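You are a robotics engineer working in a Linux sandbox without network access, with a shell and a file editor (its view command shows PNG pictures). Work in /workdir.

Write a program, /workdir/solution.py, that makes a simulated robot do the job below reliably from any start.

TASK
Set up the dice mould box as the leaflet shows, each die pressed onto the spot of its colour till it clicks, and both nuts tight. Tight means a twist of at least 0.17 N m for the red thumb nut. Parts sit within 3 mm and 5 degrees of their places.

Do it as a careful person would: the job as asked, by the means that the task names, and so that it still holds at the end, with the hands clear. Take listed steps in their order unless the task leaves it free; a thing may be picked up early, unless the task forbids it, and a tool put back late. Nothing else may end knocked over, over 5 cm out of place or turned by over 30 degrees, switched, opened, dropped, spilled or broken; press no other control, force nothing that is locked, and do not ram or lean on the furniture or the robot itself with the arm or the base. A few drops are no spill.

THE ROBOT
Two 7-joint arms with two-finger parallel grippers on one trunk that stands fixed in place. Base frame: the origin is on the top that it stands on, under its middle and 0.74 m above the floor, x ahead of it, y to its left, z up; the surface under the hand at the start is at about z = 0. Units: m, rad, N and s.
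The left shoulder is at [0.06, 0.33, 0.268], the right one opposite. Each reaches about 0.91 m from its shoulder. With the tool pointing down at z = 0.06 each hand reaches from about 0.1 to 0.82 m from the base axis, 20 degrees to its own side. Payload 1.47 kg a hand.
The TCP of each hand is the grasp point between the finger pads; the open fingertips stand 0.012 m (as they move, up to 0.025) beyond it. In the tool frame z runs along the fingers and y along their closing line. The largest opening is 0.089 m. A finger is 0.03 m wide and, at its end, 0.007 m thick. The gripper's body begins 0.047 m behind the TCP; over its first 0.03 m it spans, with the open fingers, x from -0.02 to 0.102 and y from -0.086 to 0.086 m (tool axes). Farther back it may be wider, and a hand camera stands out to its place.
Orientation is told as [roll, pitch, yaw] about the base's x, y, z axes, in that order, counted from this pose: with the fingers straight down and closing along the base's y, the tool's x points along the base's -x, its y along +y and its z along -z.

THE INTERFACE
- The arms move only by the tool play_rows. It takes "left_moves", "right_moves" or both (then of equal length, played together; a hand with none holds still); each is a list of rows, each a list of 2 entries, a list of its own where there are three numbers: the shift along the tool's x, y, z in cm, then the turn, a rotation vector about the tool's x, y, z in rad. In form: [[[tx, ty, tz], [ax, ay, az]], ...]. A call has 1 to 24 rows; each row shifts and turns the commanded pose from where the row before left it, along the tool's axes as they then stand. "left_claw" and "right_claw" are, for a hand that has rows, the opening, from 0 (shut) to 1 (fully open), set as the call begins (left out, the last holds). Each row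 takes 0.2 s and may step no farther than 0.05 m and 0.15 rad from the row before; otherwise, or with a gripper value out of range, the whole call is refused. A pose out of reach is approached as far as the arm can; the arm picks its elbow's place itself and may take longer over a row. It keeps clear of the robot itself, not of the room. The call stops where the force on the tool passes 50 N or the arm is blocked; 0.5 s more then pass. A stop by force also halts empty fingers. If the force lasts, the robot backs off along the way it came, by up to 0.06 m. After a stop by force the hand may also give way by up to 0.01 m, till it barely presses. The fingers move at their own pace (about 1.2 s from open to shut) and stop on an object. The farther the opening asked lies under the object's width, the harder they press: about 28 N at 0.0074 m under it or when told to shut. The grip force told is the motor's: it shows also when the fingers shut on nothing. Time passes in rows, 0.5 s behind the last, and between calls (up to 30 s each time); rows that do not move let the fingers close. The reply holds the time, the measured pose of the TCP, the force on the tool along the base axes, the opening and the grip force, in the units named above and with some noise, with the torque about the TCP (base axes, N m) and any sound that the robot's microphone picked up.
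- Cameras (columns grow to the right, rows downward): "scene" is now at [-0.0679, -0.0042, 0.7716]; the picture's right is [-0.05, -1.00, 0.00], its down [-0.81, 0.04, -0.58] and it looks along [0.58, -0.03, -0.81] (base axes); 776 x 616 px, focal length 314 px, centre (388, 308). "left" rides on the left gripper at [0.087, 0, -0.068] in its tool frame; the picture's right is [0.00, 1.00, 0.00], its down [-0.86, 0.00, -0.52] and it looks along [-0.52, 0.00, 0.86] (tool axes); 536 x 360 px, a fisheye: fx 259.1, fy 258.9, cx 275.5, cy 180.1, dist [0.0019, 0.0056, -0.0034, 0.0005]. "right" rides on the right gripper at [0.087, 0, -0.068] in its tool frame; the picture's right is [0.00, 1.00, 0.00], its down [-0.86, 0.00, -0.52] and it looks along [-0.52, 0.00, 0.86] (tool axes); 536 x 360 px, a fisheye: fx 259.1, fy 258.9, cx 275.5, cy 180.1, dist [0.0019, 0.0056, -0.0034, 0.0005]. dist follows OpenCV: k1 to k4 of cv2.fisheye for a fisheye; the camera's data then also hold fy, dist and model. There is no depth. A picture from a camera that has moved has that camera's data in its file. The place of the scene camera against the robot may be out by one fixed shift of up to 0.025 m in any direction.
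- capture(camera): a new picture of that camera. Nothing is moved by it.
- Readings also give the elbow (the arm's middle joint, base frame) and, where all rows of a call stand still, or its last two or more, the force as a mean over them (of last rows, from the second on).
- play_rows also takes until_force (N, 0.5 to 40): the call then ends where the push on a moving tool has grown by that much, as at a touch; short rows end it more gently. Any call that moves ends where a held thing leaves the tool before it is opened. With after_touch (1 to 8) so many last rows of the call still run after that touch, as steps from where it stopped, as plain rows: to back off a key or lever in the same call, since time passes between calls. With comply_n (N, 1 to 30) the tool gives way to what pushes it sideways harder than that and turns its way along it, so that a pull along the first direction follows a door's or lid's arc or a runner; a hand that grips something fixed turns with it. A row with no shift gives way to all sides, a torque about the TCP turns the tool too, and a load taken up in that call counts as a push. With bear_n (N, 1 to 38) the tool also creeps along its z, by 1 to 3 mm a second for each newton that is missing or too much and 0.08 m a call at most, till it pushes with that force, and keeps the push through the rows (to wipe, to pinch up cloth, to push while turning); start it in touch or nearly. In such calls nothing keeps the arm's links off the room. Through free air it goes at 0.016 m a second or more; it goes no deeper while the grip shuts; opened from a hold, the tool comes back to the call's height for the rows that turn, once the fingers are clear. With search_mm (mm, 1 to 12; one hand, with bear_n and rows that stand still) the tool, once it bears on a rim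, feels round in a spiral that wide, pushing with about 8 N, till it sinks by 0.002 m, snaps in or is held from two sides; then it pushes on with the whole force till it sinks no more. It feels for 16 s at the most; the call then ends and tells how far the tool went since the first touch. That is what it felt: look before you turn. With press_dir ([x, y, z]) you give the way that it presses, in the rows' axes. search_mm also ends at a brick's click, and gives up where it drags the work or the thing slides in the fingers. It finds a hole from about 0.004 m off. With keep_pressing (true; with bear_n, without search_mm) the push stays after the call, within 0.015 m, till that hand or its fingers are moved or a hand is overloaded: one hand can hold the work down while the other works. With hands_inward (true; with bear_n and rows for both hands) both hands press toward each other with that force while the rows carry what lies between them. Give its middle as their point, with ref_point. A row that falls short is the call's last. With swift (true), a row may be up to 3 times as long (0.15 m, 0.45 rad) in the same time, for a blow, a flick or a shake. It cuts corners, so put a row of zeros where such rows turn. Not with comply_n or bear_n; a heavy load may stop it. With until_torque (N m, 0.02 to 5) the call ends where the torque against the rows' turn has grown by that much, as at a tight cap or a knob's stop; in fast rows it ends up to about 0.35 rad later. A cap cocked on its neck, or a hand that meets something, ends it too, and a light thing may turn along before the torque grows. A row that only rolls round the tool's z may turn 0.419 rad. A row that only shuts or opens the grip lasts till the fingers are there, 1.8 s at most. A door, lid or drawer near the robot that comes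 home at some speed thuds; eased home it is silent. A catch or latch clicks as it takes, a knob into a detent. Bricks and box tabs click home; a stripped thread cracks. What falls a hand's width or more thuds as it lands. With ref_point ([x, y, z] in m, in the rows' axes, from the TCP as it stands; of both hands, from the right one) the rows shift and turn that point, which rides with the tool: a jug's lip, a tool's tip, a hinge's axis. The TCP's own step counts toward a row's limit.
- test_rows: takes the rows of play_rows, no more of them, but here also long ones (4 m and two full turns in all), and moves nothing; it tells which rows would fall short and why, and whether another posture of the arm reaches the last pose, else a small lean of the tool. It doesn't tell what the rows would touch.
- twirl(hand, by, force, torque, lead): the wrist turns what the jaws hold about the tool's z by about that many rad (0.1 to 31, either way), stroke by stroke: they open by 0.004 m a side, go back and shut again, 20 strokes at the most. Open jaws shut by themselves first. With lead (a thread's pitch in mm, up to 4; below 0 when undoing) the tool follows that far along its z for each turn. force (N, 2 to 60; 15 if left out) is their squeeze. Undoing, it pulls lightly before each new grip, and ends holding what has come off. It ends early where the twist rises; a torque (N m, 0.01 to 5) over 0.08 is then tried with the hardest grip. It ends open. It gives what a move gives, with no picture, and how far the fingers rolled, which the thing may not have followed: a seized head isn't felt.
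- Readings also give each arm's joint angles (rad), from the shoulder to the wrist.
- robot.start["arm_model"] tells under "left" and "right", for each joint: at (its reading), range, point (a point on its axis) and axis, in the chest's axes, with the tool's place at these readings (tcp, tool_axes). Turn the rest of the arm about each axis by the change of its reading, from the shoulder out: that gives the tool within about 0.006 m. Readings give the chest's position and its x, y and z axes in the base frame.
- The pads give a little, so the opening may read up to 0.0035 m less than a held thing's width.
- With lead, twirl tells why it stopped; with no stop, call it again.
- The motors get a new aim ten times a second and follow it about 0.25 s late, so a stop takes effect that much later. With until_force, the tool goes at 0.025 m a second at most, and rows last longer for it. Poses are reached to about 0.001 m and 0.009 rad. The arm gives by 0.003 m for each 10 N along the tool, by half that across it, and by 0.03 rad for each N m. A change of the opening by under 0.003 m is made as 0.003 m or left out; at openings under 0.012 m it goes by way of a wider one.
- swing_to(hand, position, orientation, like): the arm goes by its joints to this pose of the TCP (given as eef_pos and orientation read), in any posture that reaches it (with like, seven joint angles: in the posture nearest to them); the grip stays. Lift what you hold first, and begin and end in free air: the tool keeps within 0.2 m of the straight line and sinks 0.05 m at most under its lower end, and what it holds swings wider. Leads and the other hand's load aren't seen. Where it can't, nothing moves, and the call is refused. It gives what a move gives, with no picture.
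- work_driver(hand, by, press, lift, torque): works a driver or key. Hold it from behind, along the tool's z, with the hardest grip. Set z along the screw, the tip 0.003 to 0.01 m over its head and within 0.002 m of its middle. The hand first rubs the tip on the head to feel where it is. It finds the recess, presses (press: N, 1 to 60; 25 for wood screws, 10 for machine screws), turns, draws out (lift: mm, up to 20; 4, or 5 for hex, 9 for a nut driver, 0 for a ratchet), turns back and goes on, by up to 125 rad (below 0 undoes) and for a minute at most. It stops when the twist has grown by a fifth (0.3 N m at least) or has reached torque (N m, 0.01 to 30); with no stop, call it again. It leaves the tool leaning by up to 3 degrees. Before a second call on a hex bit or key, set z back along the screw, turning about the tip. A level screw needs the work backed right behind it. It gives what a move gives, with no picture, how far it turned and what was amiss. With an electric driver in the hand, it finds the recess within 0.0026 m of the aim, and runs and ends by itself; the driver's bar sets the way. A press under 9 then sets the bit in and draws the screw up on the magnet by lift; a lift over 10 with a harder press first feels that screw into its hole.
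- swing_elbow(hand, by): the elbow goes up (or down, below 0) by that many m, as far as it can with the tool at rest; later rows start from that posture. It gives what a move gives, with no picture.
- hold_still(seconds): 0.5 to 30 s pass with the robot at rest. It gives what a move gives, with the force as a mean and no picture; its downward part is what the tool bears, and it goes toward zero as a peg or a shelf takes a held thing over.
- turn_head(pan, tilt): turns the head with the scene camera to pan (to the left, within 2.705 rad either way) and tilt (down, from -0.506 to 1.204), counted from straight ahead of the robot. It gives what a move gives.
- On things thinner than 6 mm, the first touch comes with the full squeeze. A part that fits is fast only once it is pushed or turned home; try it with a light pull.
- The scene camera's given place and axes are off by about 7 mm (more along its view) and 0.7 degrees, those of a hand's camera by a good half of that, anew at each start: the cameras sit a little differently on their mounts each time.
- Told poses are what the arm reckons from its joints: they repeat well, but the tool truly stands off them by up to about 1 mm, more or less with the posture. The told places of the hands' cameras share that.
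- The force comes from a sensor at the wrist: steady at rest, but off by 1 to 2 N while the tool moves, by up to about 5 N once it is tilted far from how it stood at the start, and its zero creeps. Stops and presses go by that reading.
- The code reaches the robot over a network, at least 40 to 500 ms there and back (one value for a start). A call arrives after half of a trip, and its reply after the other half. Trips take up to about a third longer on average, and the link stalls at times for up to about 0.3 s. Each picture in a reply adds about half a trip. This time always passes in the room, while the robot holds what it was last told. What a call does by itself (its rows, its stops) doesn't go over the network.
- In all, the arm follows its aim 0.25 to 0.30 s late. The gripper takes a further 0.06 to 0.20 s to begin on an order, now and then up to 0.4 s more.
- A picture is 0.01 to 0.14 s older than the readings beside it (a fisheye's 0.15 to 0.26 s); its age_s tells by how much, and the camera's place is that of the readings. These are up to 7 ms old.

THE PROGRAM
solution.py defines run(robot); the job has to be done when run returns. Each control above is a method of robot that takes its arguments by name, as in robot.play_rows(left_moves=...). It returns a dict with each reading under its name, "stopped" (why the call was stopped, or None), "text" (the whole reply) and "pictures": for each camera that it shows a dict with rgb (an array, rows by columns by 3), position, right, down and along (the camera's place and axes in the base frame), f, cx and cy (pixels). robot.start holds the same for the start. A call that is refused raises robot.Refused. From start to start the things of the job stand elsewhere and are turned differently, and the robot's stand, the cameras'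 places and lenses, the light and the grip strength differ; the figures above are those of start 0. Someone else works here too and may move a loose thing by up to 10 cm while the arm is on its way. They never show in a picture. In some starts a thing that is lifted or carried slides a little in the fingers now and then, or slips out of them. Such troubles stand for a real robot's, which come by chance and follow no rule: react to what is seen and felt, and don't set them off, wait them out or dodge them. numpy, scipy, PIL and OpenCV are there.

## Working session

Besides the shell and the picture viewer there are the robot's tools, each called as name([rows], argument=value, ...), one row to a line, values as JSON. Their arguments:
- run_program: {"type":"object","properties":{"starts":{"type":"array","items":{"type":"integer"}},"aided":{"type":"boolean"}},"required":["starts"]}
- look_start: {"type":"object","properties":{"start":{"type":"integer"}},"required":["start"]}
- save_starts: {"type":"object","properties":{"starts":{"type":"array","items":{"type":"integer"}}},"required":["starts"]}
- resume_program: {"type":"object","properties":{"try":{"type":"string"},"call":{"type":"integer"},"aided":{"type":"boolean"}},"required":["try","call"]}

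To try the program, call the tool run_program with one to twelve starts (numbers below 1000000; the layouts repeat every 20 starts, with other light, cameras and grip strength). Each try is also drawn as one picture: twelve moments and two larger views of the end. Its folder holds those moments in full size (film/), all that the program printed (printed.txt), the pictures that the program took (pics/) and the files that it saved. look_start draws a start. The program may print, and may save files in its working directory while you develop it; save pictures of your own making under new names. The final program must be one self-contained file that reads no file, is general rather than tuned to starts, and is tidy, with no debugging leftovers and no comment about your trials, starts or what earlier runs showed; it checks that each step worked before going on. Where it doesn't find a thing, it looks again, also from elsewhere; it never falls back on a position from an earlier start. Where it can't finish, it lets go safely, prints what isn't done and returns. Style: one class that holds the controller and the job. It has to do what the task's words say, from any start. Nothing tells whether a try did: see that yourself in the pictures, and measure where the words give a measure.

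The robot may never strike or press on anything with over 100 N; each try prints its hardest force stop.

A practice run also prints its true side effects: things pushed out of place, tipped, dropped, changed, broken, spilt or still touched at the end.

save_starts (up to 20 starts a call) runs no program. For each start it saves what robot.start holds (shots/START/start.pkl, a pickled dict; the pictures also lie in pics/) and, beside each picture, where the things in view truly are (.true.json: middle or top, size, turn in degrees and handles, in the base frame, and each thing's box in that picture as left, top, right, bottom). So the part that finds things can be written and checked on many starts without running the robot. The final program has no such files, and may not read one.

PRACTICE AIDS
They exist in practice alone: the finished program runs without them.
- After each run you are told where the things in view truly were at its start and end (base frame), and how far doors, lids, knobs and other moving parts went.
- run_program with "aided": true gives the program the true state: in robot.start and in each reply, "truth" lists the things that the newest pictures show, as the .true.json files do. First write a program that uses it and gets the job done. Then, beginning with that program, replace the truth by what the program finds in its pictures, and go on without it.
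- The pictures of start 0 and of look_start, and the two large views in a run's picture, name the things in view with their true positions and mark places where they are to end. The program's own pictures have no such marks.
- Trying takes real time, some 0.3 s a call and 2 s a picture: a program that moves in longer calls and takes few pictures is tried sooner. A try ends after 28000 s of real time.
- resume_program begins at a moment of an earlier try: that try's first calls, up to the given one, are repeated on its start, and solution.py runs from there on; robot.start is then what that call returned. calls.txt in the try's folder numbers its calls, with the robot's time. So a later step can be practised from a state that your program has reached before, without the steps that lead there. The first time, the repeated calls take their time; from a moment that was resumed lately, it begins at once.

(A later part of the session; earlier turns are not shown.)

View /workdir/tmp/m0.png

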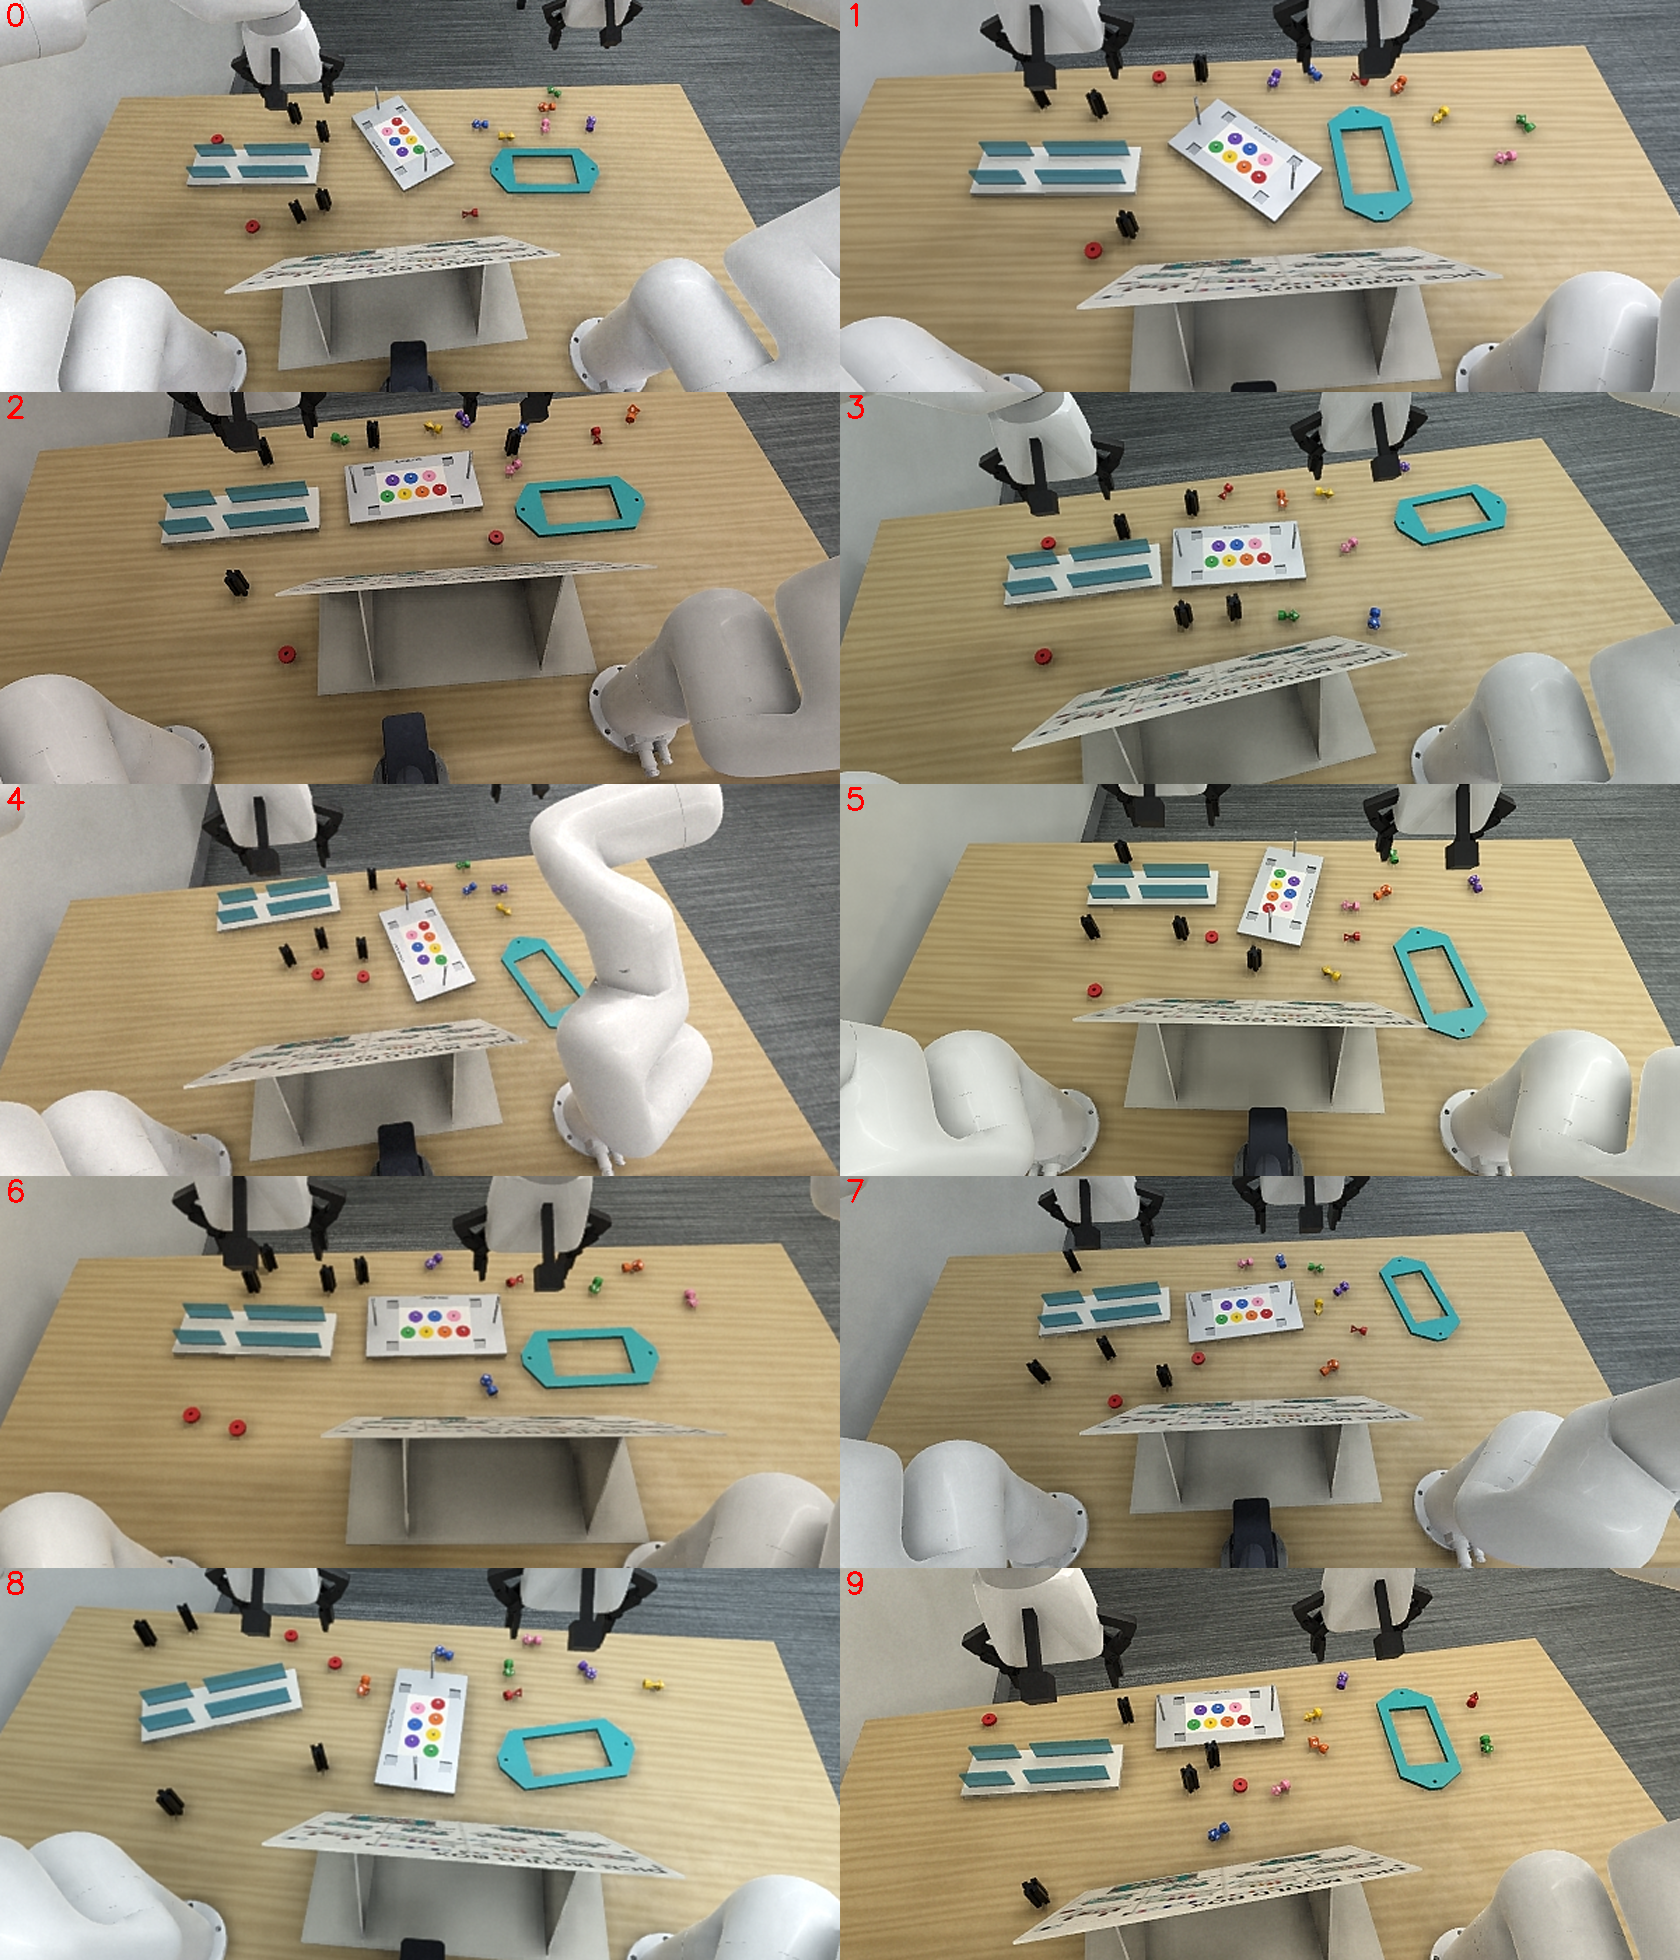

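View /workdir/tmp/m10.png

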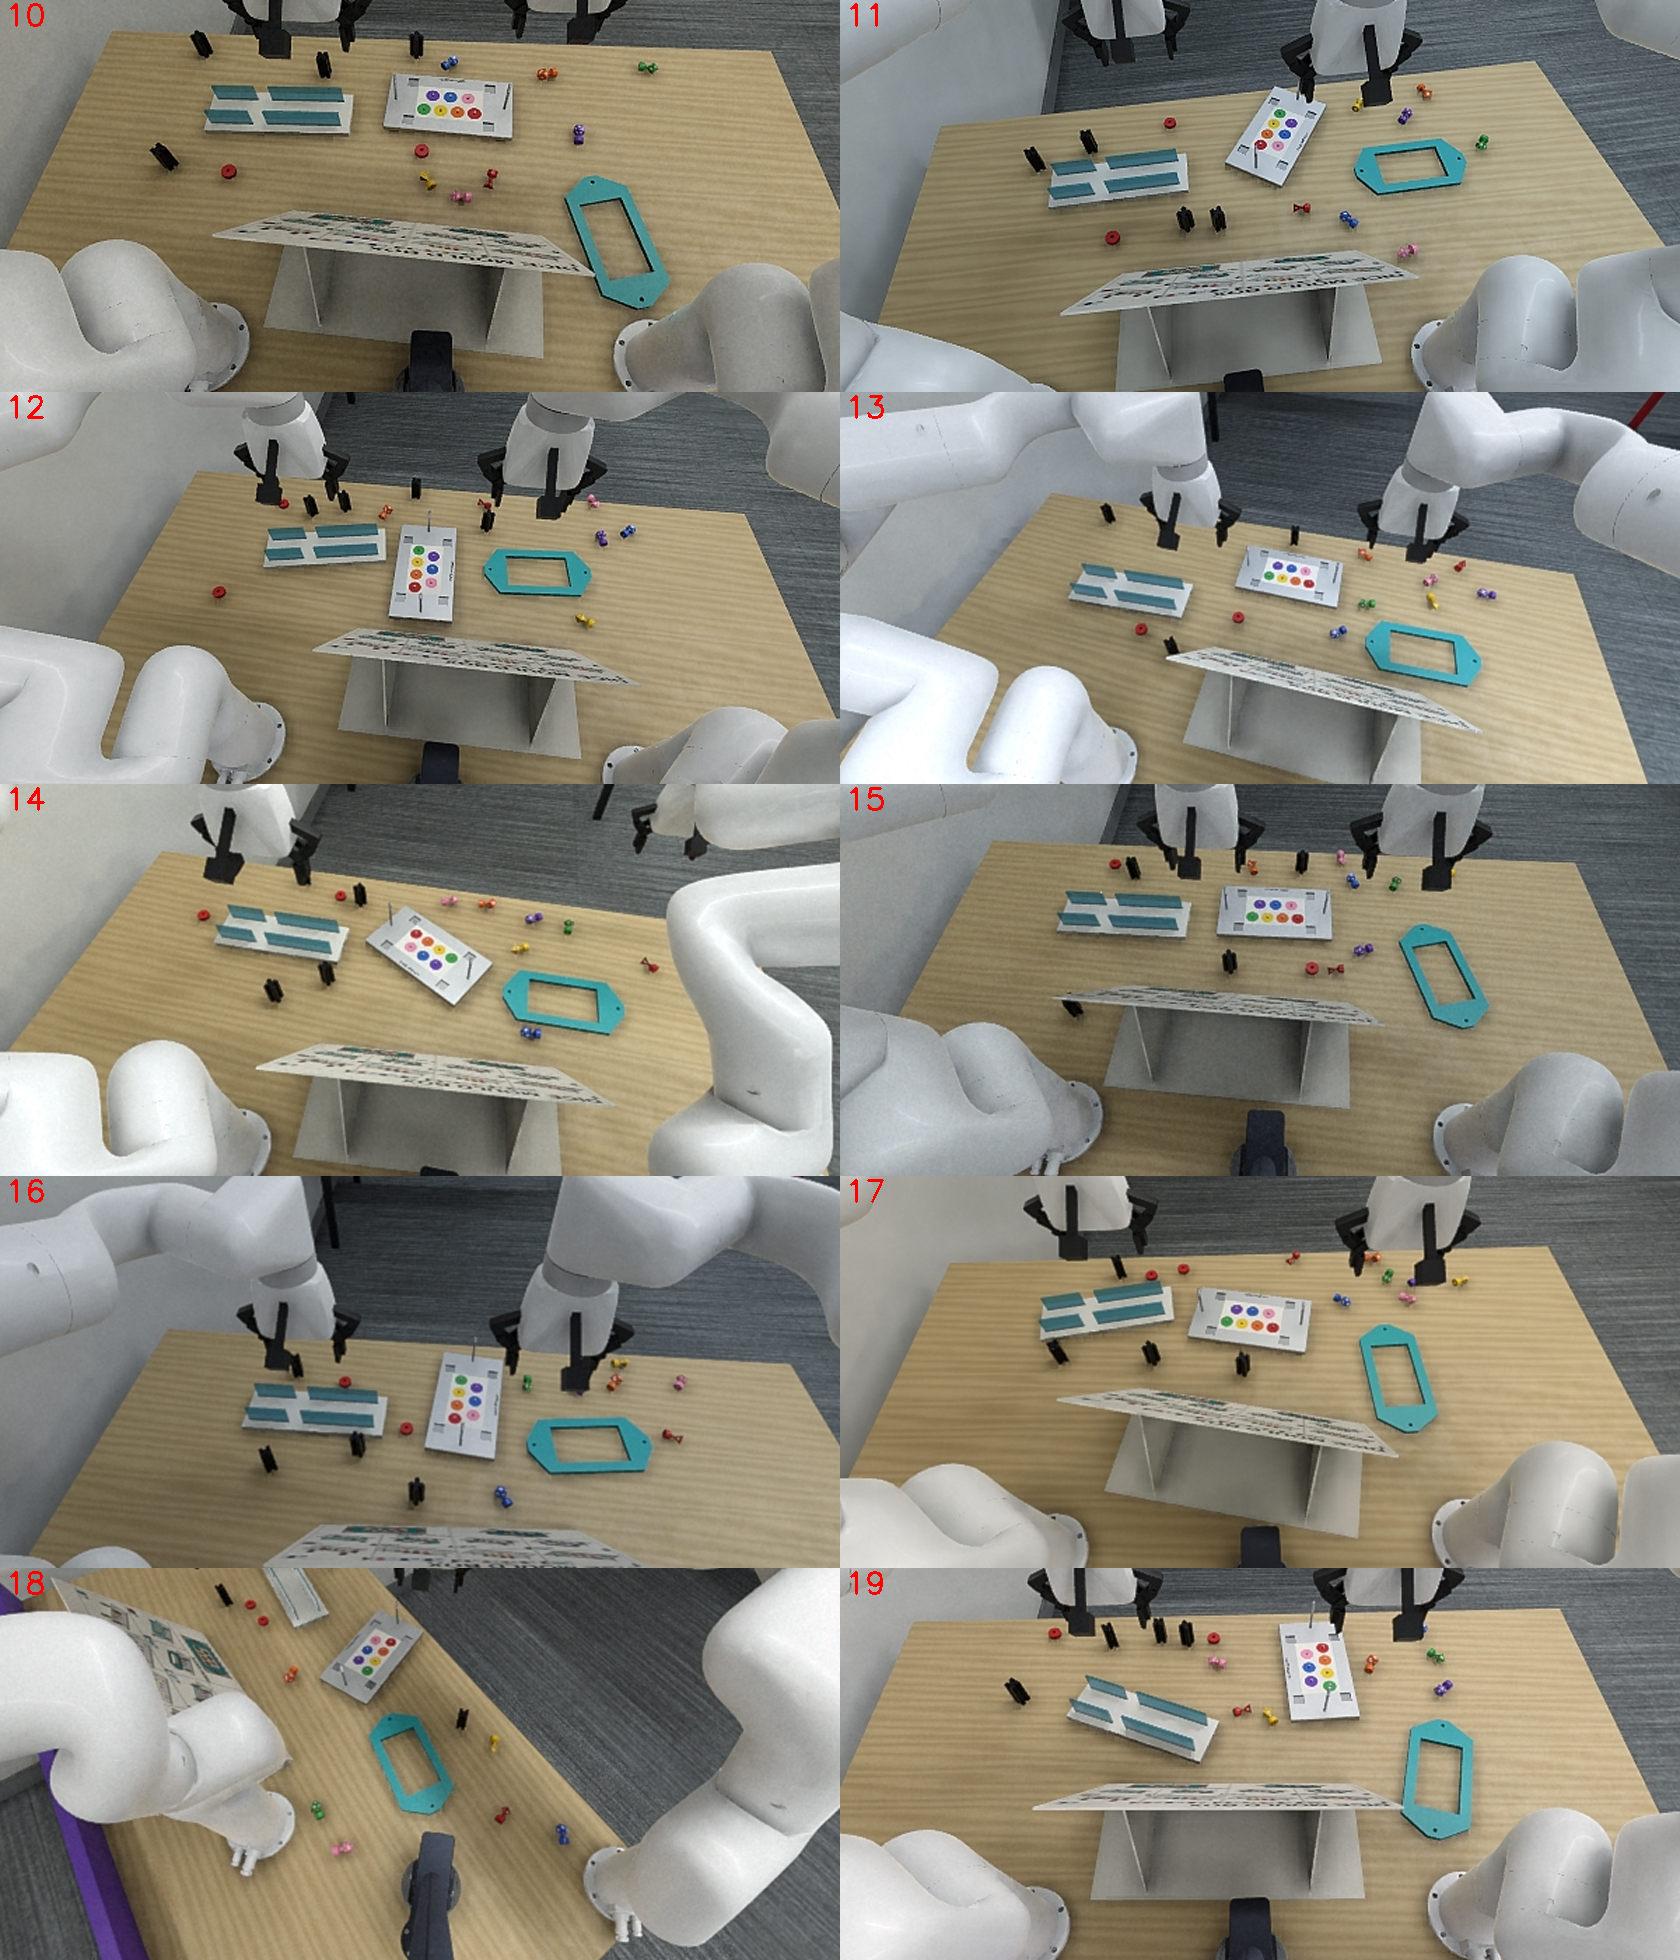

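```bash
cd /workdir; cat > tmp/stat.py <<'E'
import json,glob,pickle,numpy as np
for s in range(20):
    T={}
    for f in glob.glob(f'shots/{s}/pics/*.true.json'):
        for t in json.load(open(f))['things']:
            T[(t['name'],tuple(t['centre']))]=t
    d=pickle.load(open(f'shots/{s}/start.pkl','rb'))
    print('---',s,d['left_eef_pos'],d['right_eef_pos'],d['head pan, tilt'],d['pictures']['scene']['position'],d['pictures']['scene']['f'],d['pictures']['left']['f'],d['pictures']['left']['cx'],d['pictures']['left']['cy'],d['pictures']['left']['rgb'].shape,d['chest position'], np.round(d['arm_model']['left']['point'][0],3))
    if s>=8: print('   ',' | '.join(f"{t['name'].split()[0][:5]} {t['centre'][0]:.2f},{t['centre'][1]:.2f},{t['yaw']:.0f}"+(f" z{t['centre'][2]}" if t['name']=='mould base' else '') for k,t in sorted(T.items())))
E
python3 tmp/stat.py
```

```text
--- 0 [0.4295, 0.1728, 0.2658] [0.5497, -0.3302, 0.266] [-0.045, 0.946] [-0.0679 -0.0042  0.7716] 314.0 259.1 275.5 180.1 (360, 536, 3) [0.0001, -0.0001, 0.2679] [0.06 0.33 0.  ]
--- 1 [0.4167, 0.2008, 0.2871] [0.3709, -0.1265, 0.3324] [-0.058, 0.962] [-0.0692 -0.0053  0.7703] 387.1 259.1 275.5 180.1 (360, 536, 3) [0.0, 0.0, 0.268] [0.06 0.33 0.  ]
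--- 2 [0.3739, 0.1181, 0.3198] [0.4233, -0.1866, 0.264] [-0.129, 1.019] [-0.0749 -0.0112  0.7652] 365.1 259.1 275.5 180.1 (360, 536, 3) [0.0001, 0.0001, 0.268] [0.06 0.33 0.  ]
--- 3 [0.4381, 0.1501, 0.2777] [0.4036, -0.2265, 0.304] [-0.169, 0.956] [-0.0699 -0.0155  0.7707] 367.8 259.1 275.5 180.1 (360, 536, 3) [0.0001, 0.0, 0.2681] [0.06 0.33 0.  ]
--- 4 [0.377, 0.1061, 0.3631] [0.6652, -0.3299, 0.2161] [-0.14, 0.967] [-0.0704 -0.0126  0.7698] 312.9 259.1 275.5 180.1 (360, 536, 3) [-0.0001, -0.0001, 0.268] [0.06 0.33 0.  ]
--- 5 [0.3735, 0.1186, 0.3728] [0.3384, -0.1978, 0.344] [0.01, 0.995] [-0.072   0.0008  0.7674] 329.7 259.1 275.5 180.1 (360, 536, 3) [0.0, 0.0001, 0.2681] [0.06 0.33 0.  ]
--- 6 [0.3626, 0.1481, 0.352] [0.3678, -0.1339, 0.305] [-0.033, 0.946] [-0.0678 -0.0031  0.7717] 386.4 259.1 275.5 180.1 (360, 536, 3) [-0.0002, 0.0, 0.2678] [0.06 0.33 0.  ]
--- 7 [0.4235, 0.1861, 0.3027] [0.3825, -0.0833, 0.3559] [-0.042, 0.983] [-0.0709 -0.0038  0.7684] 315.1 259.1 275.5 180.1 (360, 536, 3) [0.0, -0.0001, 0.2679] [0.06 0.33 0.  ]
--- 8 [0.4188, 0.1981, 0.2823] [0.3691, -0.1303, 0.3411] [0.052, 0.983] [-0.0709  0.0046  0.7685] 384.1 259.1 275.5 180.1 (360, 536, 3) [-0.0001, -0.0, 0.2682] [0.06 0.33 0.  ]
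    blue 0.61,-0.01,153 | clamp 0.40,-0.22,102 | green 0.57,-0.13,-3 | groov 0.26,0.40,-171 | groov 0.35,0.18,-159 | groov 0.60,0.56,-173 | groov 0.65,0.49,-59 | long 0.45,0.32,109 | long 0.50,0.34,109 | mould 0.44,0.02,176 z0.044 | orang 0.52,0.13,-91 | pink 0.65,-0.17,-89 | red 0.52,-0.13,-140 | short 0.41,0.45,109 | short 0.46,0.47,109 | yello 0.56,-0.39,179
--- 9 [0.3666, 0.1379, 0.3702] [0.411, -0.2108, 0.3251] [-0.164, 0.899] [-0.065  -0.0158  0.7762] 376.9 259.1 275.5 180.1 (360, 536, 3) [0.0002, -0.0, 0.268] [0.06 0.33 0.  ]
    blue 0.33,-0.00,-151 | clamp 0.47,-0.39,177 | green 0.42,-0.51,-17 | groov 0.27,0.28,18 | groov 0.43,0.03,-149 | groov 0.47,-0.01,101 | groov 0.60,0.14,-176 | long 0.47,0.24,84 | long 0.53,0.24,84 | mould 0.57,-0.03,87 z0.044 | orang 0.48,-0.20,132 | pink 0.40,-0.12,-64 | red 0.54,-0.53,-120 | short 0.48,0.38,84 | short 0.54,0.37,84 | yello 0.55,-0.21,24
--- 10 [0.3557, 0.1637, 0.3491] [0.4371, -0.1536, 0.2987] [0.049, 1.03] [-0.0752  0.004   0.7644] 361.9 259.1 275.5 180.1 (360, 536, 3) [0.0001, 0.0001, 0.2679] [0.06 0.33 0.  ]
    blue 0.62,-0.03,40 | clamp 0.25,-0.30,-167 | green 0.62,-0.43,76 | groov 0.36,0.47,-120 | groov 0.59,0.23,88 | groov 0.63,0.48,66 | groov 0.65,0.04,-47 | long 0.45,0.25,91 | long 0.51,0.25,91 | mould 0.51,-0.03,86 z0.044 | orang 0.60,-0.22,-162 | pink 0.32,-0.04,-95 | red 0.36,-0.10,83 | short 0.45,0.38,91 | short 0.51,0.38,91 | yello 0.35,0.01,-56
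--- 11 [0.487, 0.0978, 0.331] [0.3492, -0.178, 0.3589] [-0.141, 0.937] [-0.0679 -0.0131  0.7725] 336.0 259.1 275.5 180.1 (360, 536, 3) [0.0, 0.0001, 0.2681] [0.06 0.33 0.  ]
    blue 0.33,-0.23,129 | clamp 0.43,-0.39,90 | green 0.46,-0.56,-41 | groov 0.35,0.01,111 | groov 0.36,0.07,137 | groov 0.54,0.37,22 | groov 0.57,0.26,5 | long 0.45,0.15,90 | long 0.51,0.15,90 | mould 0.55,-0.13,-35 z0.044 | orang 0.62,-0.49,-74 | pink 0.25,-0.32,-79 | red 0.37,-0.15,-11 | short 0.45,0.28,90 | short 0.51,0.28,90 | yello 0.61,-0.33,-127
--- 12 [0.3851, 0.256, 0.3027] [0.3792, -0.0995, 0.3267] [0.103, 0.953] [-0.0688  0.0093  0.771 ] 300.4 259.1 275.5 180.1 (360, 536, 3) [-0.0001, -0.0001, 0.268] [0.06 0.33 0.  ]
    blue 0.60,-0.40,43 | clamp 0.46,-0.18,-86 | green 0.64,-0.22,36 | groov 0.57,-0.07,48 | groov 0.57,0.35,139 | groov 0.60,0.28,-43 | groov 0.66,0.11,176 | long 0.45,0.24,100 | long 0.51,0.25,100 | mould 0.44,0.06,1 z0.044 | orang 0.59,0.17,66 | pink 0.68,-0.33,15 | red 0.65,-0.07,-30 | short 0.43,0.37,100 | short 0.48,0.38,100 | yello 0.35,-0.27,-24
--- 13 [0.3984, 0.2357, 0.2686] [0.4474, -0.1191, 0.2716] [0.208, 0.867] [-0.0634  0.0203  0.7793] 292.5 259.1 275.5 180.1 (360, 536, 3) [-0.0001, 0.0, 0.268] [0.06 0.33 0.  ]
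    blue 0.41,-0.05,-142 | clamp 0.40,-0.23,90 | green 0.49,-0.11,-77 | groov 0.29,0.28,136 | groov 0.60,0.42,-36 | groov 0.62,0.58,154 | groov 0.65,0.08,-84 | long 0.38,0.38,92 | long 0.44,0.38,92 | mould 0.54,0.07,88 z0.044 | orang 0.64,-0.10,142 | pink 0.59,-0.26,131 | red 0.65,-0.33,-115 | short 0.38,0.51,92 | short 0.43,0.51,92 | yello 0.53,-0.26,115
--- 14 [0.3577, 0.2939, 0.3446] [0.6654, -0.3293, 0.2164] [0.182, 0.922] [-0.0672  0.017   0.774 ] 331.2 259.1 275.5 180.1 (360, 536, 3) [0.0, 0.0002, 0.268] [0.06 0.33 0.  ]
    blue 0.35,-0.13,-179 | clamp 0.43,-0.19,90 | green 0.62,-0.20,172 | groov 0.34,0.36,179 | groov 0.39,0.27,149 | groov 0.61,0.26,52 | groov 0.65,0.40,-160 | long 0.45,0.35,90 | long 0.51,0.35,90 | mould 0.49,0.09,-120 z0.044 | orang 0.65,-0.02,10 | pink 0.65,0.06,107 | red 0.55,-0.37,-43 | short 0.45,0.48,90 | short 0.51,0.48,90 | yello 0.54,-0.10,29
--- 15 [0.3772, 0.1049, 0.2983] [0.3504, -0.1744, 0.327] [0.058, 0.995] [-0.0721  0.005   0.7673] 318.4 259.1 275.5 180.1 (360, 536, 3) [-0.0001, -0.0001, 0.2681] [0.06 0.33 0.  ]
    blue 0.60,-0.17,113 | clamp 0.37,-0.33,-166 | green 0.60,-0.27,152 | groov 0.25,0.36,123 | groov 0.36,0.08,57 | groov 0.59,0.32,-85 | groov 0.63,-0.06,47 | long 0.44,0.27,90 | long 0.50,0.27,90 | mould 0.50,0.00,90 z0.044 | orang 0.63,0.06,106 | pink 0.66,-0.15,5 | red 0.37,-0.12,13 | short 0.44,0.40,90 | short 0.50,0.40,90 | yello 0.62,-0.39,61
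--- 16 [0.4122, 0.2106, 0.2727] [0.3695, -0.1313, 0.3213] [0.079, 0.796] [-0.0563  0.0081  0.7864] 346.4 259.1 275.5 180.1 (360, 536, 3) [-0.0, 0.0001, 0.268] [0.06 0.33 0.  ]
    blue 0.34,-0.11,118 | clamp 0.45,-0.27,96 | green 0.58,-0.17,-7 | groov 0.32,0.04,42 | groov 0.36,0.31,31 | groov 0.40,0.15,-103 | groov 0.58,0.31,15 | long 0.45,0.20,90 | long 0.51,0.20,90 | mould 0.53,-0.04,-7 z0.044 | orang 0.60,-0.35,54 | pink 0.61,-0.49,144 | red 0.48,-0.43,179 | short 0.45,0.34,90 | short 0.51,0.34,90 | yello 0.66,-0.38,-165
--- 17 [0.4144, 0.2063, 0.3198] [0.3447, -0.1857, 0.339] [-0.028, 0.967] [-0.0695 -0.0025  0.7697] 327.8 259.1 275.5 180.1 (360, 536, 3) [-0.0001, 0.0001, 0.2682] [0.06 0.33 0.  ]
    blue 0.54,-0.19,-34 | clamp 0.36,-0.27,-178 | green 0.60,-0.30,-30 | groov 0.38,0.02,-118 | groov 0.41,0.20,59 | groov 0.42,0.38,-149 | groov 0.63,0.29,-67 | long 0.50,0.25,99 | long 0.56,0.26,99 | mould 0.50,0.01,79 z0.044 | orang 0.66,-0.28,-2 | pink 0.54,-0.33,60 | red 0.67,-0.09,50 | short 0.48,0.39,99 | short 0.54,0.39,99 | yello 0.59,-0.46,-156
--- 18 [0.3893, 0.4896, 0.325] [0.4562, 0.078, 0.276] [0.157, 1.079] [-0.0807  0.0125  0.7603] 291.5 259.1 275.5 180.1 (360, 536, 3) [-0.0, 0.0, 0.268] [0.06 0.33 0.  ]
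    blue 0.13,-0.23,102 | clamp 0.23,0.08,34 | green 0.10,0.23,-145 | groov 0.33,-0.02,85 | groov 0.58,0.60,45 | groov 0.76,0.40,-40 | groov 0.81,0.39,-164 | long 0.60,0.45,38 | long 0.64,0.41,38 | mould 0.48,0.20,157 z0.044 | orang 0.39,0.38,-96 | pink 0.04,0.17,110 | red 0.15,-0.12,-109 | short 0.71,0.53,38 | short 0.74,0.49,38 | yello 0.29,-0.09,91
--- 19 [0.4233, 0.1877, 0.2782] [0.3537, -0.1682, 0.3365] [-0.038, 1.002] [-0.0726 -0.0033  0.7667] 358.9 259.1 275.5 180.1 (360, 536, 3) [-0.0001, 0.0, 0.2679] [0.06 0.33 0.  ]
    blue 0.62,-0.37,61 | clamp 0.29,-0.34,-17 | green 0.55,-0.39,41 | groov 0.48,0.42,149 | groov 0.61,0.27,25 | groov 0.61,0.11,-118 | groov 0.62,0.17,-90 | long 0.38,0.15,68 | long 0.43,0.13,68 | mould 0.53,-0.14,-178 z0.044 | orang 0.54,-0.26,67 | pink 0.55,0.06,-116 | red 0.44,0.01,-143 | short 0.43,0.28,68 | short 0.48,0.26,68 | yello 0.42,-0.04,-62
```

look_start(start=18)

```text
time_s: 0.0
left_eef_pos: [0.3893, 0.4896, 0.325]
left_orientation: [0.0, 0.0, 0.0]
left_wrist_force: [0.0, 0.0, 0.0]
left_ft_torque: [0.0, 0.0, 0.0]
left_grip_width: 0.0887
left_gripper_force: 0.1
left_joint angles: [-0.747, -0.396, 0.239, 2.14, 0.093, 1.391, 2.601]
left_elbow: [0.02, 0.276, 0.5581]
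right_eef_pos: [0.4562, 0.078, 0.276]
right_orientation: [0.001, 0.0, 0.0]
right_wrist_force: [0.0, 0.0, 0.0]
right_ft_torque: [0.0, 0.0, 0.0]
right_grip_width: 0.0887
right_gripper_force: 0.1
right_joint angles: [0.738, 0.319, 0.077, 1.494, -0.023, 1.328, -2.327]
right_elbow: [0.162, -0.232, 0.5301]
chest position: [-0.0, 0.0, 0.268]
chest axes: [[1.0, -0.0002, 0.0], [0.0002, 1.0, 0.0], [0.0, 0.0, 1.0]]
head pan, tilt: [0.157, 1.079]
pictures: runs/003_start18/pics/000_scene.png, runs/003_start18/pics/000_right.png, runs/003_start18/pics/000_left.png
```

View /workdir/runs/003_start18/pics/000_scene.png

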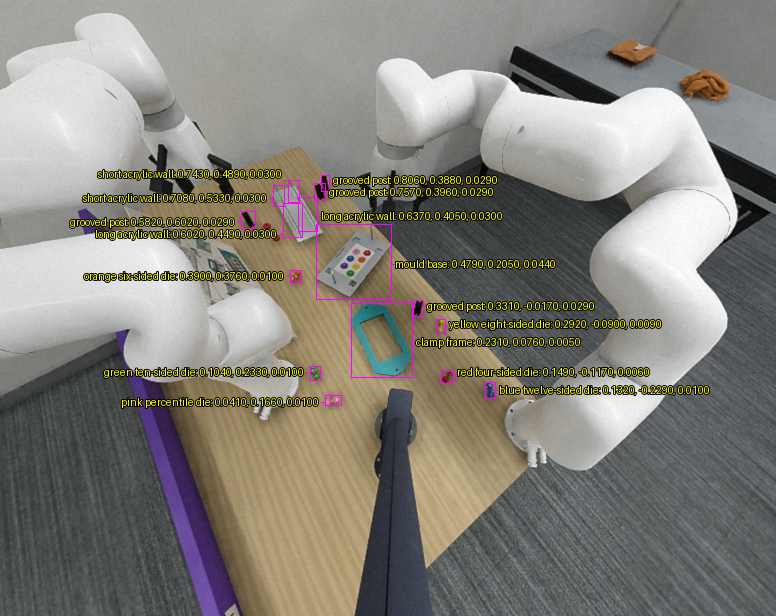

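```bash
cd /workdir; mkdir -p dev; cat > dev/base.py <<'E'
import numpy as np, cv2, pickle, time
from scipy.spatial.transform import Rotation as Rot
R0=np.diag([-1.,1,-1])
def rpy2R(o): return Rot.from_euler('xyz',o).as_matrix()@R0
def R2rpy(R): return Rot.from_matrix(R@R0).as_euler('xyz')
class Ex:
    def __init__(s,robot):
        s.r=robot; s.last=robot.start; s.n=0; s.log=[]
    def pose(s,h):
        return np.array(s.last[h+'_eef_pos']),rpy2R(s.last[h+'_orientation'])
    def rows(s,h,p,R,step=0.04,astep=0.13):
        p0,Ra=s.pose(h)
        rv=Rot.from_matrix(Ra.T@R).as_rotvec()
        n=int(max(1,np.ceil(np.linalg.norm(p-p0)/step),np.ceil(np.linalg.norm(rv)/astep)))
        out=[];Rc=Ra
        for i in range(n):
            out.append([list(Rc.T@(p-p0)/n*100),list(rv/n)])
            Rc=Rc@Rot.from_rotvec(rv/n).as_matrix()
        return out
    def move(s,h,p,R,step=0.04,astep=0.13,claw=None,**kw):
        rows=s.rows(h,np.array(p,float),R,step,astep)
        for i in range(0,len(rows),24):
            a={h+'_moves':rows[i:i+24]}
            if claw is not None: a[h+'_claw']=claw
            s.last=s.r.play_rows(**a,**kw)
            if s.last['stopped']: print('stopped',s.last['stopped']); break
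        return s.last
    def swing(s,h,p,o,**kw):
        s.last=s.r.swing_to(hand=h,position=list(p),orientation=list(o),**kw); return s.last
    def snap(s,c,name):
        r=s.r.capture(camera=c); s.last=r
        pickle.dump(r,open(name+'.pkl','wb'))
        cv2.imwrite(name+'.png',r['pictures'][c]['rgb'][...,::-1])
        return r['pictures'][c]
E
cat > dev/e1.py <<'E'
def run(robot):
    e=Ex(robot)
    print(robot.start.get('truth'))
    e.move('right',[0.5,-0.4,0.3],rpy2R([0,0,0]))
    print(e.last['text']); print(e.last.keys(), e.last['pictures'].keys())
    e.move('left',[0.45,0.1,0.28],rpy2R([0,0,1.57]))
    e.move('left',[0.40,0.0,0.25],rpy2R([0,0,3.13]))
    print(e.last['text'])
    e.snap('left','a0')
    print(e.last['text']);print(e.last.get('truth'))
    e.move('left',[0.40,0.0,0.20],rpy2R([0,-0.5,3.13]))
    print(e.last['text'])
    e.snap('left','a1')
    e.snap('scene','s1')
E
cat dev/base.py dev/e1.py > solution.py
```

```text
(no output)
```

run_program(starts=[0], aided=true)

```text
start 0: the program crashed; ended at 8 s after 4 calls; force stops 0; side effects: none; picture: runs/004_start0/film.png
truly, at the start (base frame, m): mould base middle [0.526, 0.01, 0.044], turned -150.0 degrees; grooved post middle [0.364, 0.166, 0.029], turned 78.0 degrees; grooved post middle [0.596, 0.255, 0.029], turned -12.0 degrees; grooved post middle [0.338, 0.214, 0.029], turned 29.0 degrees; grooved post middle [0.541, 0.184, 0.029], turned -93.0 degrees; long acrylic wall middle [0.433, 0.275, 0.03], turned 89.0 degrees; long acrylic wall middle [0.489, 0.274, 0.03], turned 89.0 degrees; short acrylic wall middle [0.436, 0.41, 0.03], turned 89.0 degrees; short acrylic wall middle [0.492, 0.409, 0.03], turned 89.0 degrees; clamp frame middle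 [0.435, -0.3, 0.005], turned 88.0 degrees; red four-sided die middle [0.336, -0.128, 0.006], turned 6.0 degrees; orange six-sided die middle [0.613, -0.339, 0.01], turned -174.0 degrees; yellow eight-sided die middle [0.528, -0.232, 0.009], turned 177.0 degrees; green ten-sided die middle [0.664, -0.368, 0.01], turned -130.0 degrees; pink percentile die middle [0.552, -0.325, 0.01], turned -15.0 degrees; blue twelve-sided die middle [0.566, -0.173, 0.01], turned 177.0 degrees
truly, at the end (base frame, m): mould base middle [0.526, 0.01, 0.044], turned -150.0 degrees; grooved post middle [0.364, 0.166, 0.029], turned 78.0 degrees; grooved post middle [0.596, 0.255, 0.029], turned -12.0 degrees; grooved post middle [0.338, 0.214, 0.029], turned 29.0 degrees; grooved post middle [0.541, 0.184, 0.029], turned -93.0 degrees; long acrylic wall middle [0.433, 0.275, 0.03], turned 89.0 degrees; long acrylic wall middle [0.489, 0.274, 0.03], turned 89.0 degrees; short acrylic wall middle [0.436, 0.41, 0.03], turned 89.0 degrees; short acrylic wall middle [0.492, 0.409, 0.03], turned 89.0 degrees; clamp frame middle [0.435, -0.3, 0.005], turned 88.0 degrees; red four-sided die middle [0.336, -0.128, 0.006], turned 6.0 degrees; orange six-sided die middle [0.613, -0.339, 0.01], turned -174.0 degrees; yellow eight-sided die middle [0.528, -0.232, 0.009], turned 177.0 degrees; green ten-sided die middle [0.664, -0.368, 0.01], turned -130.0 degrees; pink percentile die middle [0.552, -0.325, 0.01], turned -15.0 degrees; blue twelve-sided die middle [0.566, -0.173, 0.01], turned 177.0 degrees
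84, 0.029], 'size': [0.02, 0.02, 0.057], 'yaw': -93.0, 'tilt': 0, 'foot_top_z': [0.0, 0.057]}, {'name': 'long acrylic wall', 'centre': [0.433, 0.275, 0.03], 'size': [0.138, 0.004, 0.05], 'yaw': 89.0, 'tilt': 0, 'foot_top_z': [0.005, 0.055]}, {'name': 'long acrylic wall', 'centre': [0.489, 0.274, 0.03], 'size': [0.138, 0.004, 0.05], 'yaw': 89.0, 'tilt': 0, 'foot_top_z': [0.005, 0.055]}, {'name': 'short acrylic wall', 'centre': [0.436, 0.41, 0.03], 'size': [0.078, 0.004, 0.05], 'yaw': 89.0, 'tilt': 0, 'foot_top_z': [0.005, 0.055]}, {'name': 'short acrylic wall', 'centre': [0.492, 0.409, 0.03], 'size': [0.078, 0.004, 0.05], 'yaw': 89.0, 'tilt': 0, 'foot_top_z': [0.005, 0.055]}, {'name': 'clamp frame', 'centre': [0.435, -0.3, 0.005], 'size': [0.232, 0.112, 0.01], 'yaw': 88.0, 'tilt': 0, 'foot_top_z': [0.0, 0.01]}, {'name': 'red four-sided die', 'centre': [0.336, -0.128, 0.006], 'size': [0.02, 0.021, 0.031], 'yaw': 6.0, 'tilt': 98, 'foot_top_z': [-0.01, 0.023]}, {'name': 'orange six-sided die', 'centre': [0.613, -0.339, 0.01], 'size': [0.025, 0.024, 0.042], 'yaw': -174.0, 'tilt': 86, 'foot_top_z': [-0.005, 0.026]}, {'name': 'yellow eight-sided die', 'centre': [0.528, -0.232, 0.009], 'size': [0.023, 0.023, 0.039], 'yaw': 177.0, 'tilt': 91, 'foot_top_z': [-0.007, 0.024]}, {'name': 'green ten-sided die', 'centre': [0.664, -0.368, 0.01], 'size': [0.022, 0.023, 0.037], 'yaw': -130.0, 'tilt': 86, 'foot_top_z': [-0.002, 0.023]}, {'name': 'pink percentile die', 'centre': [0.552, -0.325, 0.01], 'size': [0.022, 0.023, 0.037], 'yaw': -15.0, 'tilt': 86, 'foot_top_z': [-0.002, 0.023]}, {'name': 'blue twelve-sided die', 'centre': [0.566, -0.173, 0.01], 'size': [0.022, 0.021, 0.038], 'yaw': 177.0, 'tilt': 88, 'foot_top_z': [-0.002, 0.021]}]
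Traceback (most recent call last):
  File "solution.py", line 45, in run
    e.move('left',[0.40,0.0,0.20],rpy2R([0,-0.5,3.13]))
    ~~~~~~^^^^^^^^^^^^^^^^^^^^^^^^^^^^^^^^^^^^^^^^^^^^^
  File "solution.py", line 21, in move
    rows=s.rows(h,np.array(p,float),R,step,astep)
  File "solution.py", line 12, in rows
    p0,Ra=s.pose(h)
          ~~~~~~^^^
  File "solution.py", line 10, in pose
    return np.array(s.last[h+'_eef_pos']),rpy2R(s.last[h+'_orientation'])
                    ~~~~~~^^^^^^^^^^^^^^
KeyError: 'left_eef_pos'
```

```bash
cd /workdir; ls runs/004_start0 runs/004_start0/*/; cut -c1-400 runs/004_start0/printed.txt; cat runs/004_start0/calls.txt
```

```text
runs/004_start0:
a0.pkl
a0.png
calls.txt
film
film.png
pics
printed.txt
solution.py

runs/004_start0/film/:
00_0s.png
01_0s.png
02_0s.png
03_8s.png
04_8s.png
05_8s.png
06_8s.png
07_8s.png
08_8s.png
09_8s.png
10_8s.png
11_8s.png

runs/004_start0/pics/:
000_left.json
000_left.png
000_right.json
000_right.png
000_scene.json
000_scene.png
005_left.json
005_left.png
[{'name': 'mould base', 'centre': [0.526, 0.01, 0.044], 'size': [0.24, 0.13, 0.088], 'yaw': -150.0, 'tilt': 0, 'foot_top_z': [0.0, 0.088]}, {'name': 'grooved post', 'centre': [0.364, 0.166, 0.029], 'size': [0.02, 0.02, 0.057], 'yaw': 78.0, 'tilt': 0, 'foot_top_z': [0.0, 0.057]}, {'name': 'grooved post', 'centre': [0.596, 0.255, 0.029], 'size': [0.02, 0.02, 0.057], 'yaw': -12.0, 'tilt': 0, 'foot_to
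time_s: 1.2
left_eef_pos: [0.4295, 0.1728, 0.2657]
left_orientation: [0.002, -0.001, 0.0]
left_wrist_force: [0.0, -0.1, -0.1]
left_ft_torque: [0.01, 0.0, 0.0]
left_grip_width: 0.0889
left_gripper_force: 0.0
left_joint angles: [1.407, -0.414, -0.869, 2.182, -0.332, 1.253, -2.454]
left_elbow: [0.0851, 0.422, 0.5499]
right_eef_pos: [0.4993, -0.3999, 0.3004]
right_orientation: [0.002, -0.004, 0.0]
right_wrist_force: [0.1, -0.1, -0.2]
right_ft_torque: [0.02, 0.02, 0.0]
right_grip_width: 0.0889
right_gripper_force: 0.1
right_joint angles: [1.504, -0.784, -1.208, 1.911, -0.723, 1.567, -2.716]
right_elbow: [0.096, -0.527, 0.4889]
right joints allow a turn about the tool's z of: [6.283, -0.524]
chest position: [0.0001, -0.0001, 0.2679]
chest axes: [[1.0, -0.0001, 0.0], [0.0001, 1.0, 0.0], [0.0, 0.0, 1.0]]
head pan, tilt: [-0.045, 0.946]
dict_keys(['stopped', 'text', 'time_s', 'left_eef_pos', 'left_orientation', 'left_wrist_force', 'left_ft_torque', 'left_grip_width', 'left_gripper_force', 'left_joint angles', 'left_elbow', 'right_eef_pos', 'right_orientation', 'right_wrist_force', 'right_ft_torque', 'right_grip_width', 'right_gripper_force', 'right_joint angles', 'right_elbow', "right joints allow a turn about the tool's z of", '
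time_s: 7.5
left_eef_pos: [0.4003, -0.0007, 0.2499]
left_orientation: [0.002, 0.002, 3.136]
left_wrist_force: [-0.2, 0.1, 0.0]
left_ft_torque: [-0.01, -0.03, -0.01]
left_grip_width: 0.0889
left_gripper_force: 0.0
left_joint angles: [1.218, 0.0, -0.447, 1.977, 0.0, 1.161, 0.766]
left_elbow: [0.098, 0.293, 0.5611]
right_eef_pos: [0.4998, -0.3998, 0.3002]
right_orientation: [0.0, 0.0, -0.002]
right_wrist_force: [0.0, -0.1, 0.0]
right_ft_torque: [0.01, 0.0, 0.0]
right_grip_width: 0.0889
right_gripper_force: 0.0
right_joint angles: [1.51, -0.782, -1.213, 1.908, -0.721, 1.569, -2.716]
right_elbow: [0.0969, -0.5262, 0.4889]
left joints allow a turn about the tool's z of: [3.665, -2.269]
chest position: [0.0001, -0.0001, 0.2679]
chest axes: [[1.0, 0.0, 0.0], [0.0, 1.0, 0.0], [0.0, 0.0, 1.0]]
head pan, tilt: [-0.045, 0.946]
taken
[{'name': 'mould base', 'centre': [0.526, 0.01, 0.044], 'size': [0.24, 0.13, 0.088], 'yaw': -150.0, 'tilt': 0, 'foot_top_z': [0.0, 0.088]}, {'name': 'grooved post', 'centre': [0.364, 0.166, 0.029], 'size': [0.02, 0.02, 0.057], 'yaw': 78.0, 'tilt': 0, 'foot_top_z': [0.0, 0.057]}, {'name': 'grooved post', 'centre': [0.596, 0.255, 0.029], 'size': [0.02, 0.02, 0.057], 'yaw': -12.0, 'tilt': 0, 'foot_to
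Traceback (most recent call last):
  File "solution.py", line 45, in run
    e.move('left',[0.40,0.0,0.20],rpy2R([0,-0.5,3.13]))
    ~~~~~~^^^^^^^^^^^^^^^^^^^^^^^^^^^^^^^^^^^^^^^^^^^^^
  File "solution.py", line 21, in move
    rows=s.rows(h,np.array(p,float),R,step,astep)
  File "solution.py", line 12, in rows
    p0,Ra=s.pose(h)
          ~~~~~~^^^
  File "solution.py", line 10, in pose
    return np.array(s.last[h+'_eef_pos']),rpy2R(s.last[h+'_orientation'])
                    ~~~~~~^^^^^^^^^^^^^^
KeyError: 'left_eef_pos'
1 1.2 s play_rows
2 4.3 s play_rows
3 7.5 s play_rows
4 7.5 s capture
```

```bash
cd /workdir; sed -i 's/r=s.r.capture(camera=c); s.last=r/r=s.r.capture(camera=c)/' dev/base.py
cat > dev/e1.py <<'E'
def run(robot):
    e=Ex(robot)
    e.move('right',[0.5,-0.4,0.3],rpy2R([0,0,0]))
    e.move('left',[0.45,0.1,0.28],rpy2R([0,0,1.57]))
    e.move('left',[0.40,0.0,0.25],rpy2R([0,0,3.13]))
    e.snap('left','a0')
    e.move('left',[0.40,0.0,0.17],rpy2R([0,-0.5,3.13]))
    e.snap('left','a1')
    for i,(y,z) in enumerate([(0.11,0.17),(0.11,0.10),(0,0.10),(-0.11,0.10),(-0.11,0.17),(0,0.17)]):
        e.move('left',[0.285+(0.17-z)*0.4,y,z+0.02],rpy2R([0,-0.55,3.13]))
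        print(e.last['left_eef_pos'],e.last['left_orientation'])
        e.snap('left','b%d'%i)
    e.snap('scene','s1')
E
cat dev/base.py dev/e1.py > solution.py
```

```text
(no output)
```

View /workdir/runs/004_start0/a0.png

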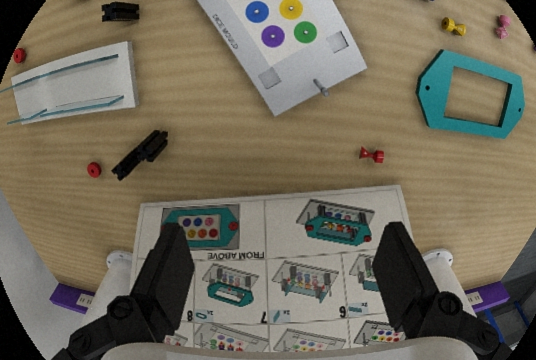

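```bash
cd /workdir; cat > dev/cam.py <<'E'
import numpy as np, cv2, pickle, json
def ray(c,uv):
    uv=np.atleast_2d(np.array(uv,float))
    x=(uv[:,0]-c['cx'])/c['f']; y=(uv[:,1]-c['cy'])/c.get('fy',c['f'])
    if c.get('model')=='fisheye':
        td=np.hypot(x,y); t=td.copy(); k=c['dist']
        for _ in range(6): t=td/(1+k[0]*t**2+k[1]*t**4+k[2]*t**6+k[3]*t**8)
        s=np.sin(t)/np.maximum(td,1e-9); d=np.c_[x*s,y*s,np.cos(t)]
    else: d=np.c_[x,y,np.ones(len(x))]
    A=np.array([c['right'],c['down'],c['along']])
    d=d@A
    return d/np.linalg.norm(d,axis=1)[:,None]
def onz(c,uv,z):
    d=ray(c,uv);p=np.array(c['position'])
    return p+d*((z-p[2])/d[:,2])[:,None]
def proj(c,P):
    P=np.array(P,float); sh=P.shape[:-1]
    A=np.array([c['right'],c['down'],c['along']])
    q=(P.reshape(-1,3)-np.array(c['position']))@A.T
    if c.get('model')=='fisheye':
        r=np.hypot(q[:,0],q[:,1]); t=np.arctan2(r,q[:,2]); k=c['dist']
        s=t*(1+k[0]*t**2+k[1]*t**4+k[2]*t**6+k[3]*t**8)/np.maximum(r,1e-12)
    else: s=1/q[:,2]
    return np.c_[c['cx']+c['f']*q[:,0]*s,c['cy']+c.get('fy',c['f'])*q[:,1]*s].reshape(sh+(2,))
def warp(c,o,ex,ey,w,h,interp=cv2.INTER_CUBIC):
    u,v=np.meshgrid(np.arange(w),np.arange(h))
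    P=np.array(o)+u[...,None]*np.array(ex)+v[...,None]*np.array(ey)
    m=proj(c,P).astype(np.float32)
    return cv2.remap(c['rgb'],m[...,0],m[...,1],interp)
def tri(cs,uvs):
    A=np.zeros((3,3));b=np.zeros(3)
    for c,uv in zip(cs,uvs):
        d=ray(c,uv)[0];M=np.eye(3)-np.outer(d,d);A+=M;b+=M@np.array(c['position'])
    return np.linalg.solve(A,b)
def load(f):
    d=pickle.load(open(f,'rb'))
    return list(d['pictures'].values())[0]
E
python3 -c "
import sys;sys.path.insert(0,'dev')
from cam import *
s=pickle.load(open('shots/0/start.pkl','rb'))['pictures']['scene']
a=load('runs/004_start0/a0.pkl')
print(tri([s,a],[(290,378),(141,203)]),tri([s,a],[(446,368),(401,186)]))
print(onz(a,[(141,203),(401,186)],0.0))
for z in (0.15,0.2,0.25,0.3): print(z,onz(s,[(249,409),(487,382)],z))
"
```

```text
[0.26300736 0.22309754 0.01635787] [ 0.285136   -0.18258457  0.00651259]
[[ 0.25088698  0.22555671  0.        ]
 [ 0.28191116 -0.19712459  0.        ]]
0.15 [[ 0.14560463  0.26163217  0.15      ]
 [ 0.17986796 -0.22223339  0.15      ]]
0.2 [[ 0.12843083  0.24024928  0.2       ]
 [ 0.15993811 -0.20469531  0.2       ]]
0.25 [[ 0.11125704  0.21886638  0.25      ]
 [ 0.14000825 -0.18715723  0.25      ]]
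0.3 [[ 0.09408324  0.19748348  0.3       ]
 [ 0.1200784  -0.16961915  0.3       ]]
```

```bash
cd /workdir; cat > dev/e1.py <<'E'
def run(robot):
    e=Ex(robot)
    e.move('right',[0.5,-0.4,0.3],rpy2R([0,0,0]))
    e.move('left',[0.45,0.1,0.28],rpy2R([0,0,1.57]))
    e.move('left',[0.40,0.0,0.25],rpy2R([0,0,3.13]))
    e.move('left',[0.38,0.0,0.2],rpy2R([0,-0.5,3.13]))
    e.snap('left','a1')
    for i,(y,k) in enumerate([(0.14,0),(0.05,0),(-0.04,0),(-0.12,0),(-0.12,1),(-0.04,1),(0.05,1),(0.14,1)]):
        x,z=[(0.268,0.125),(0.203,0.235)][k]
        e.move('left',[x-0.07*y,y,z],rpy2R([0,-0.5,3.13]))
        print(e.last['left_eef_pos'],e.last['left_orientation'])
        e.snap('left','b%d'%i)
E
cat dev/base.py dev/e1.py > solution.py
```

```text
(no output)
```

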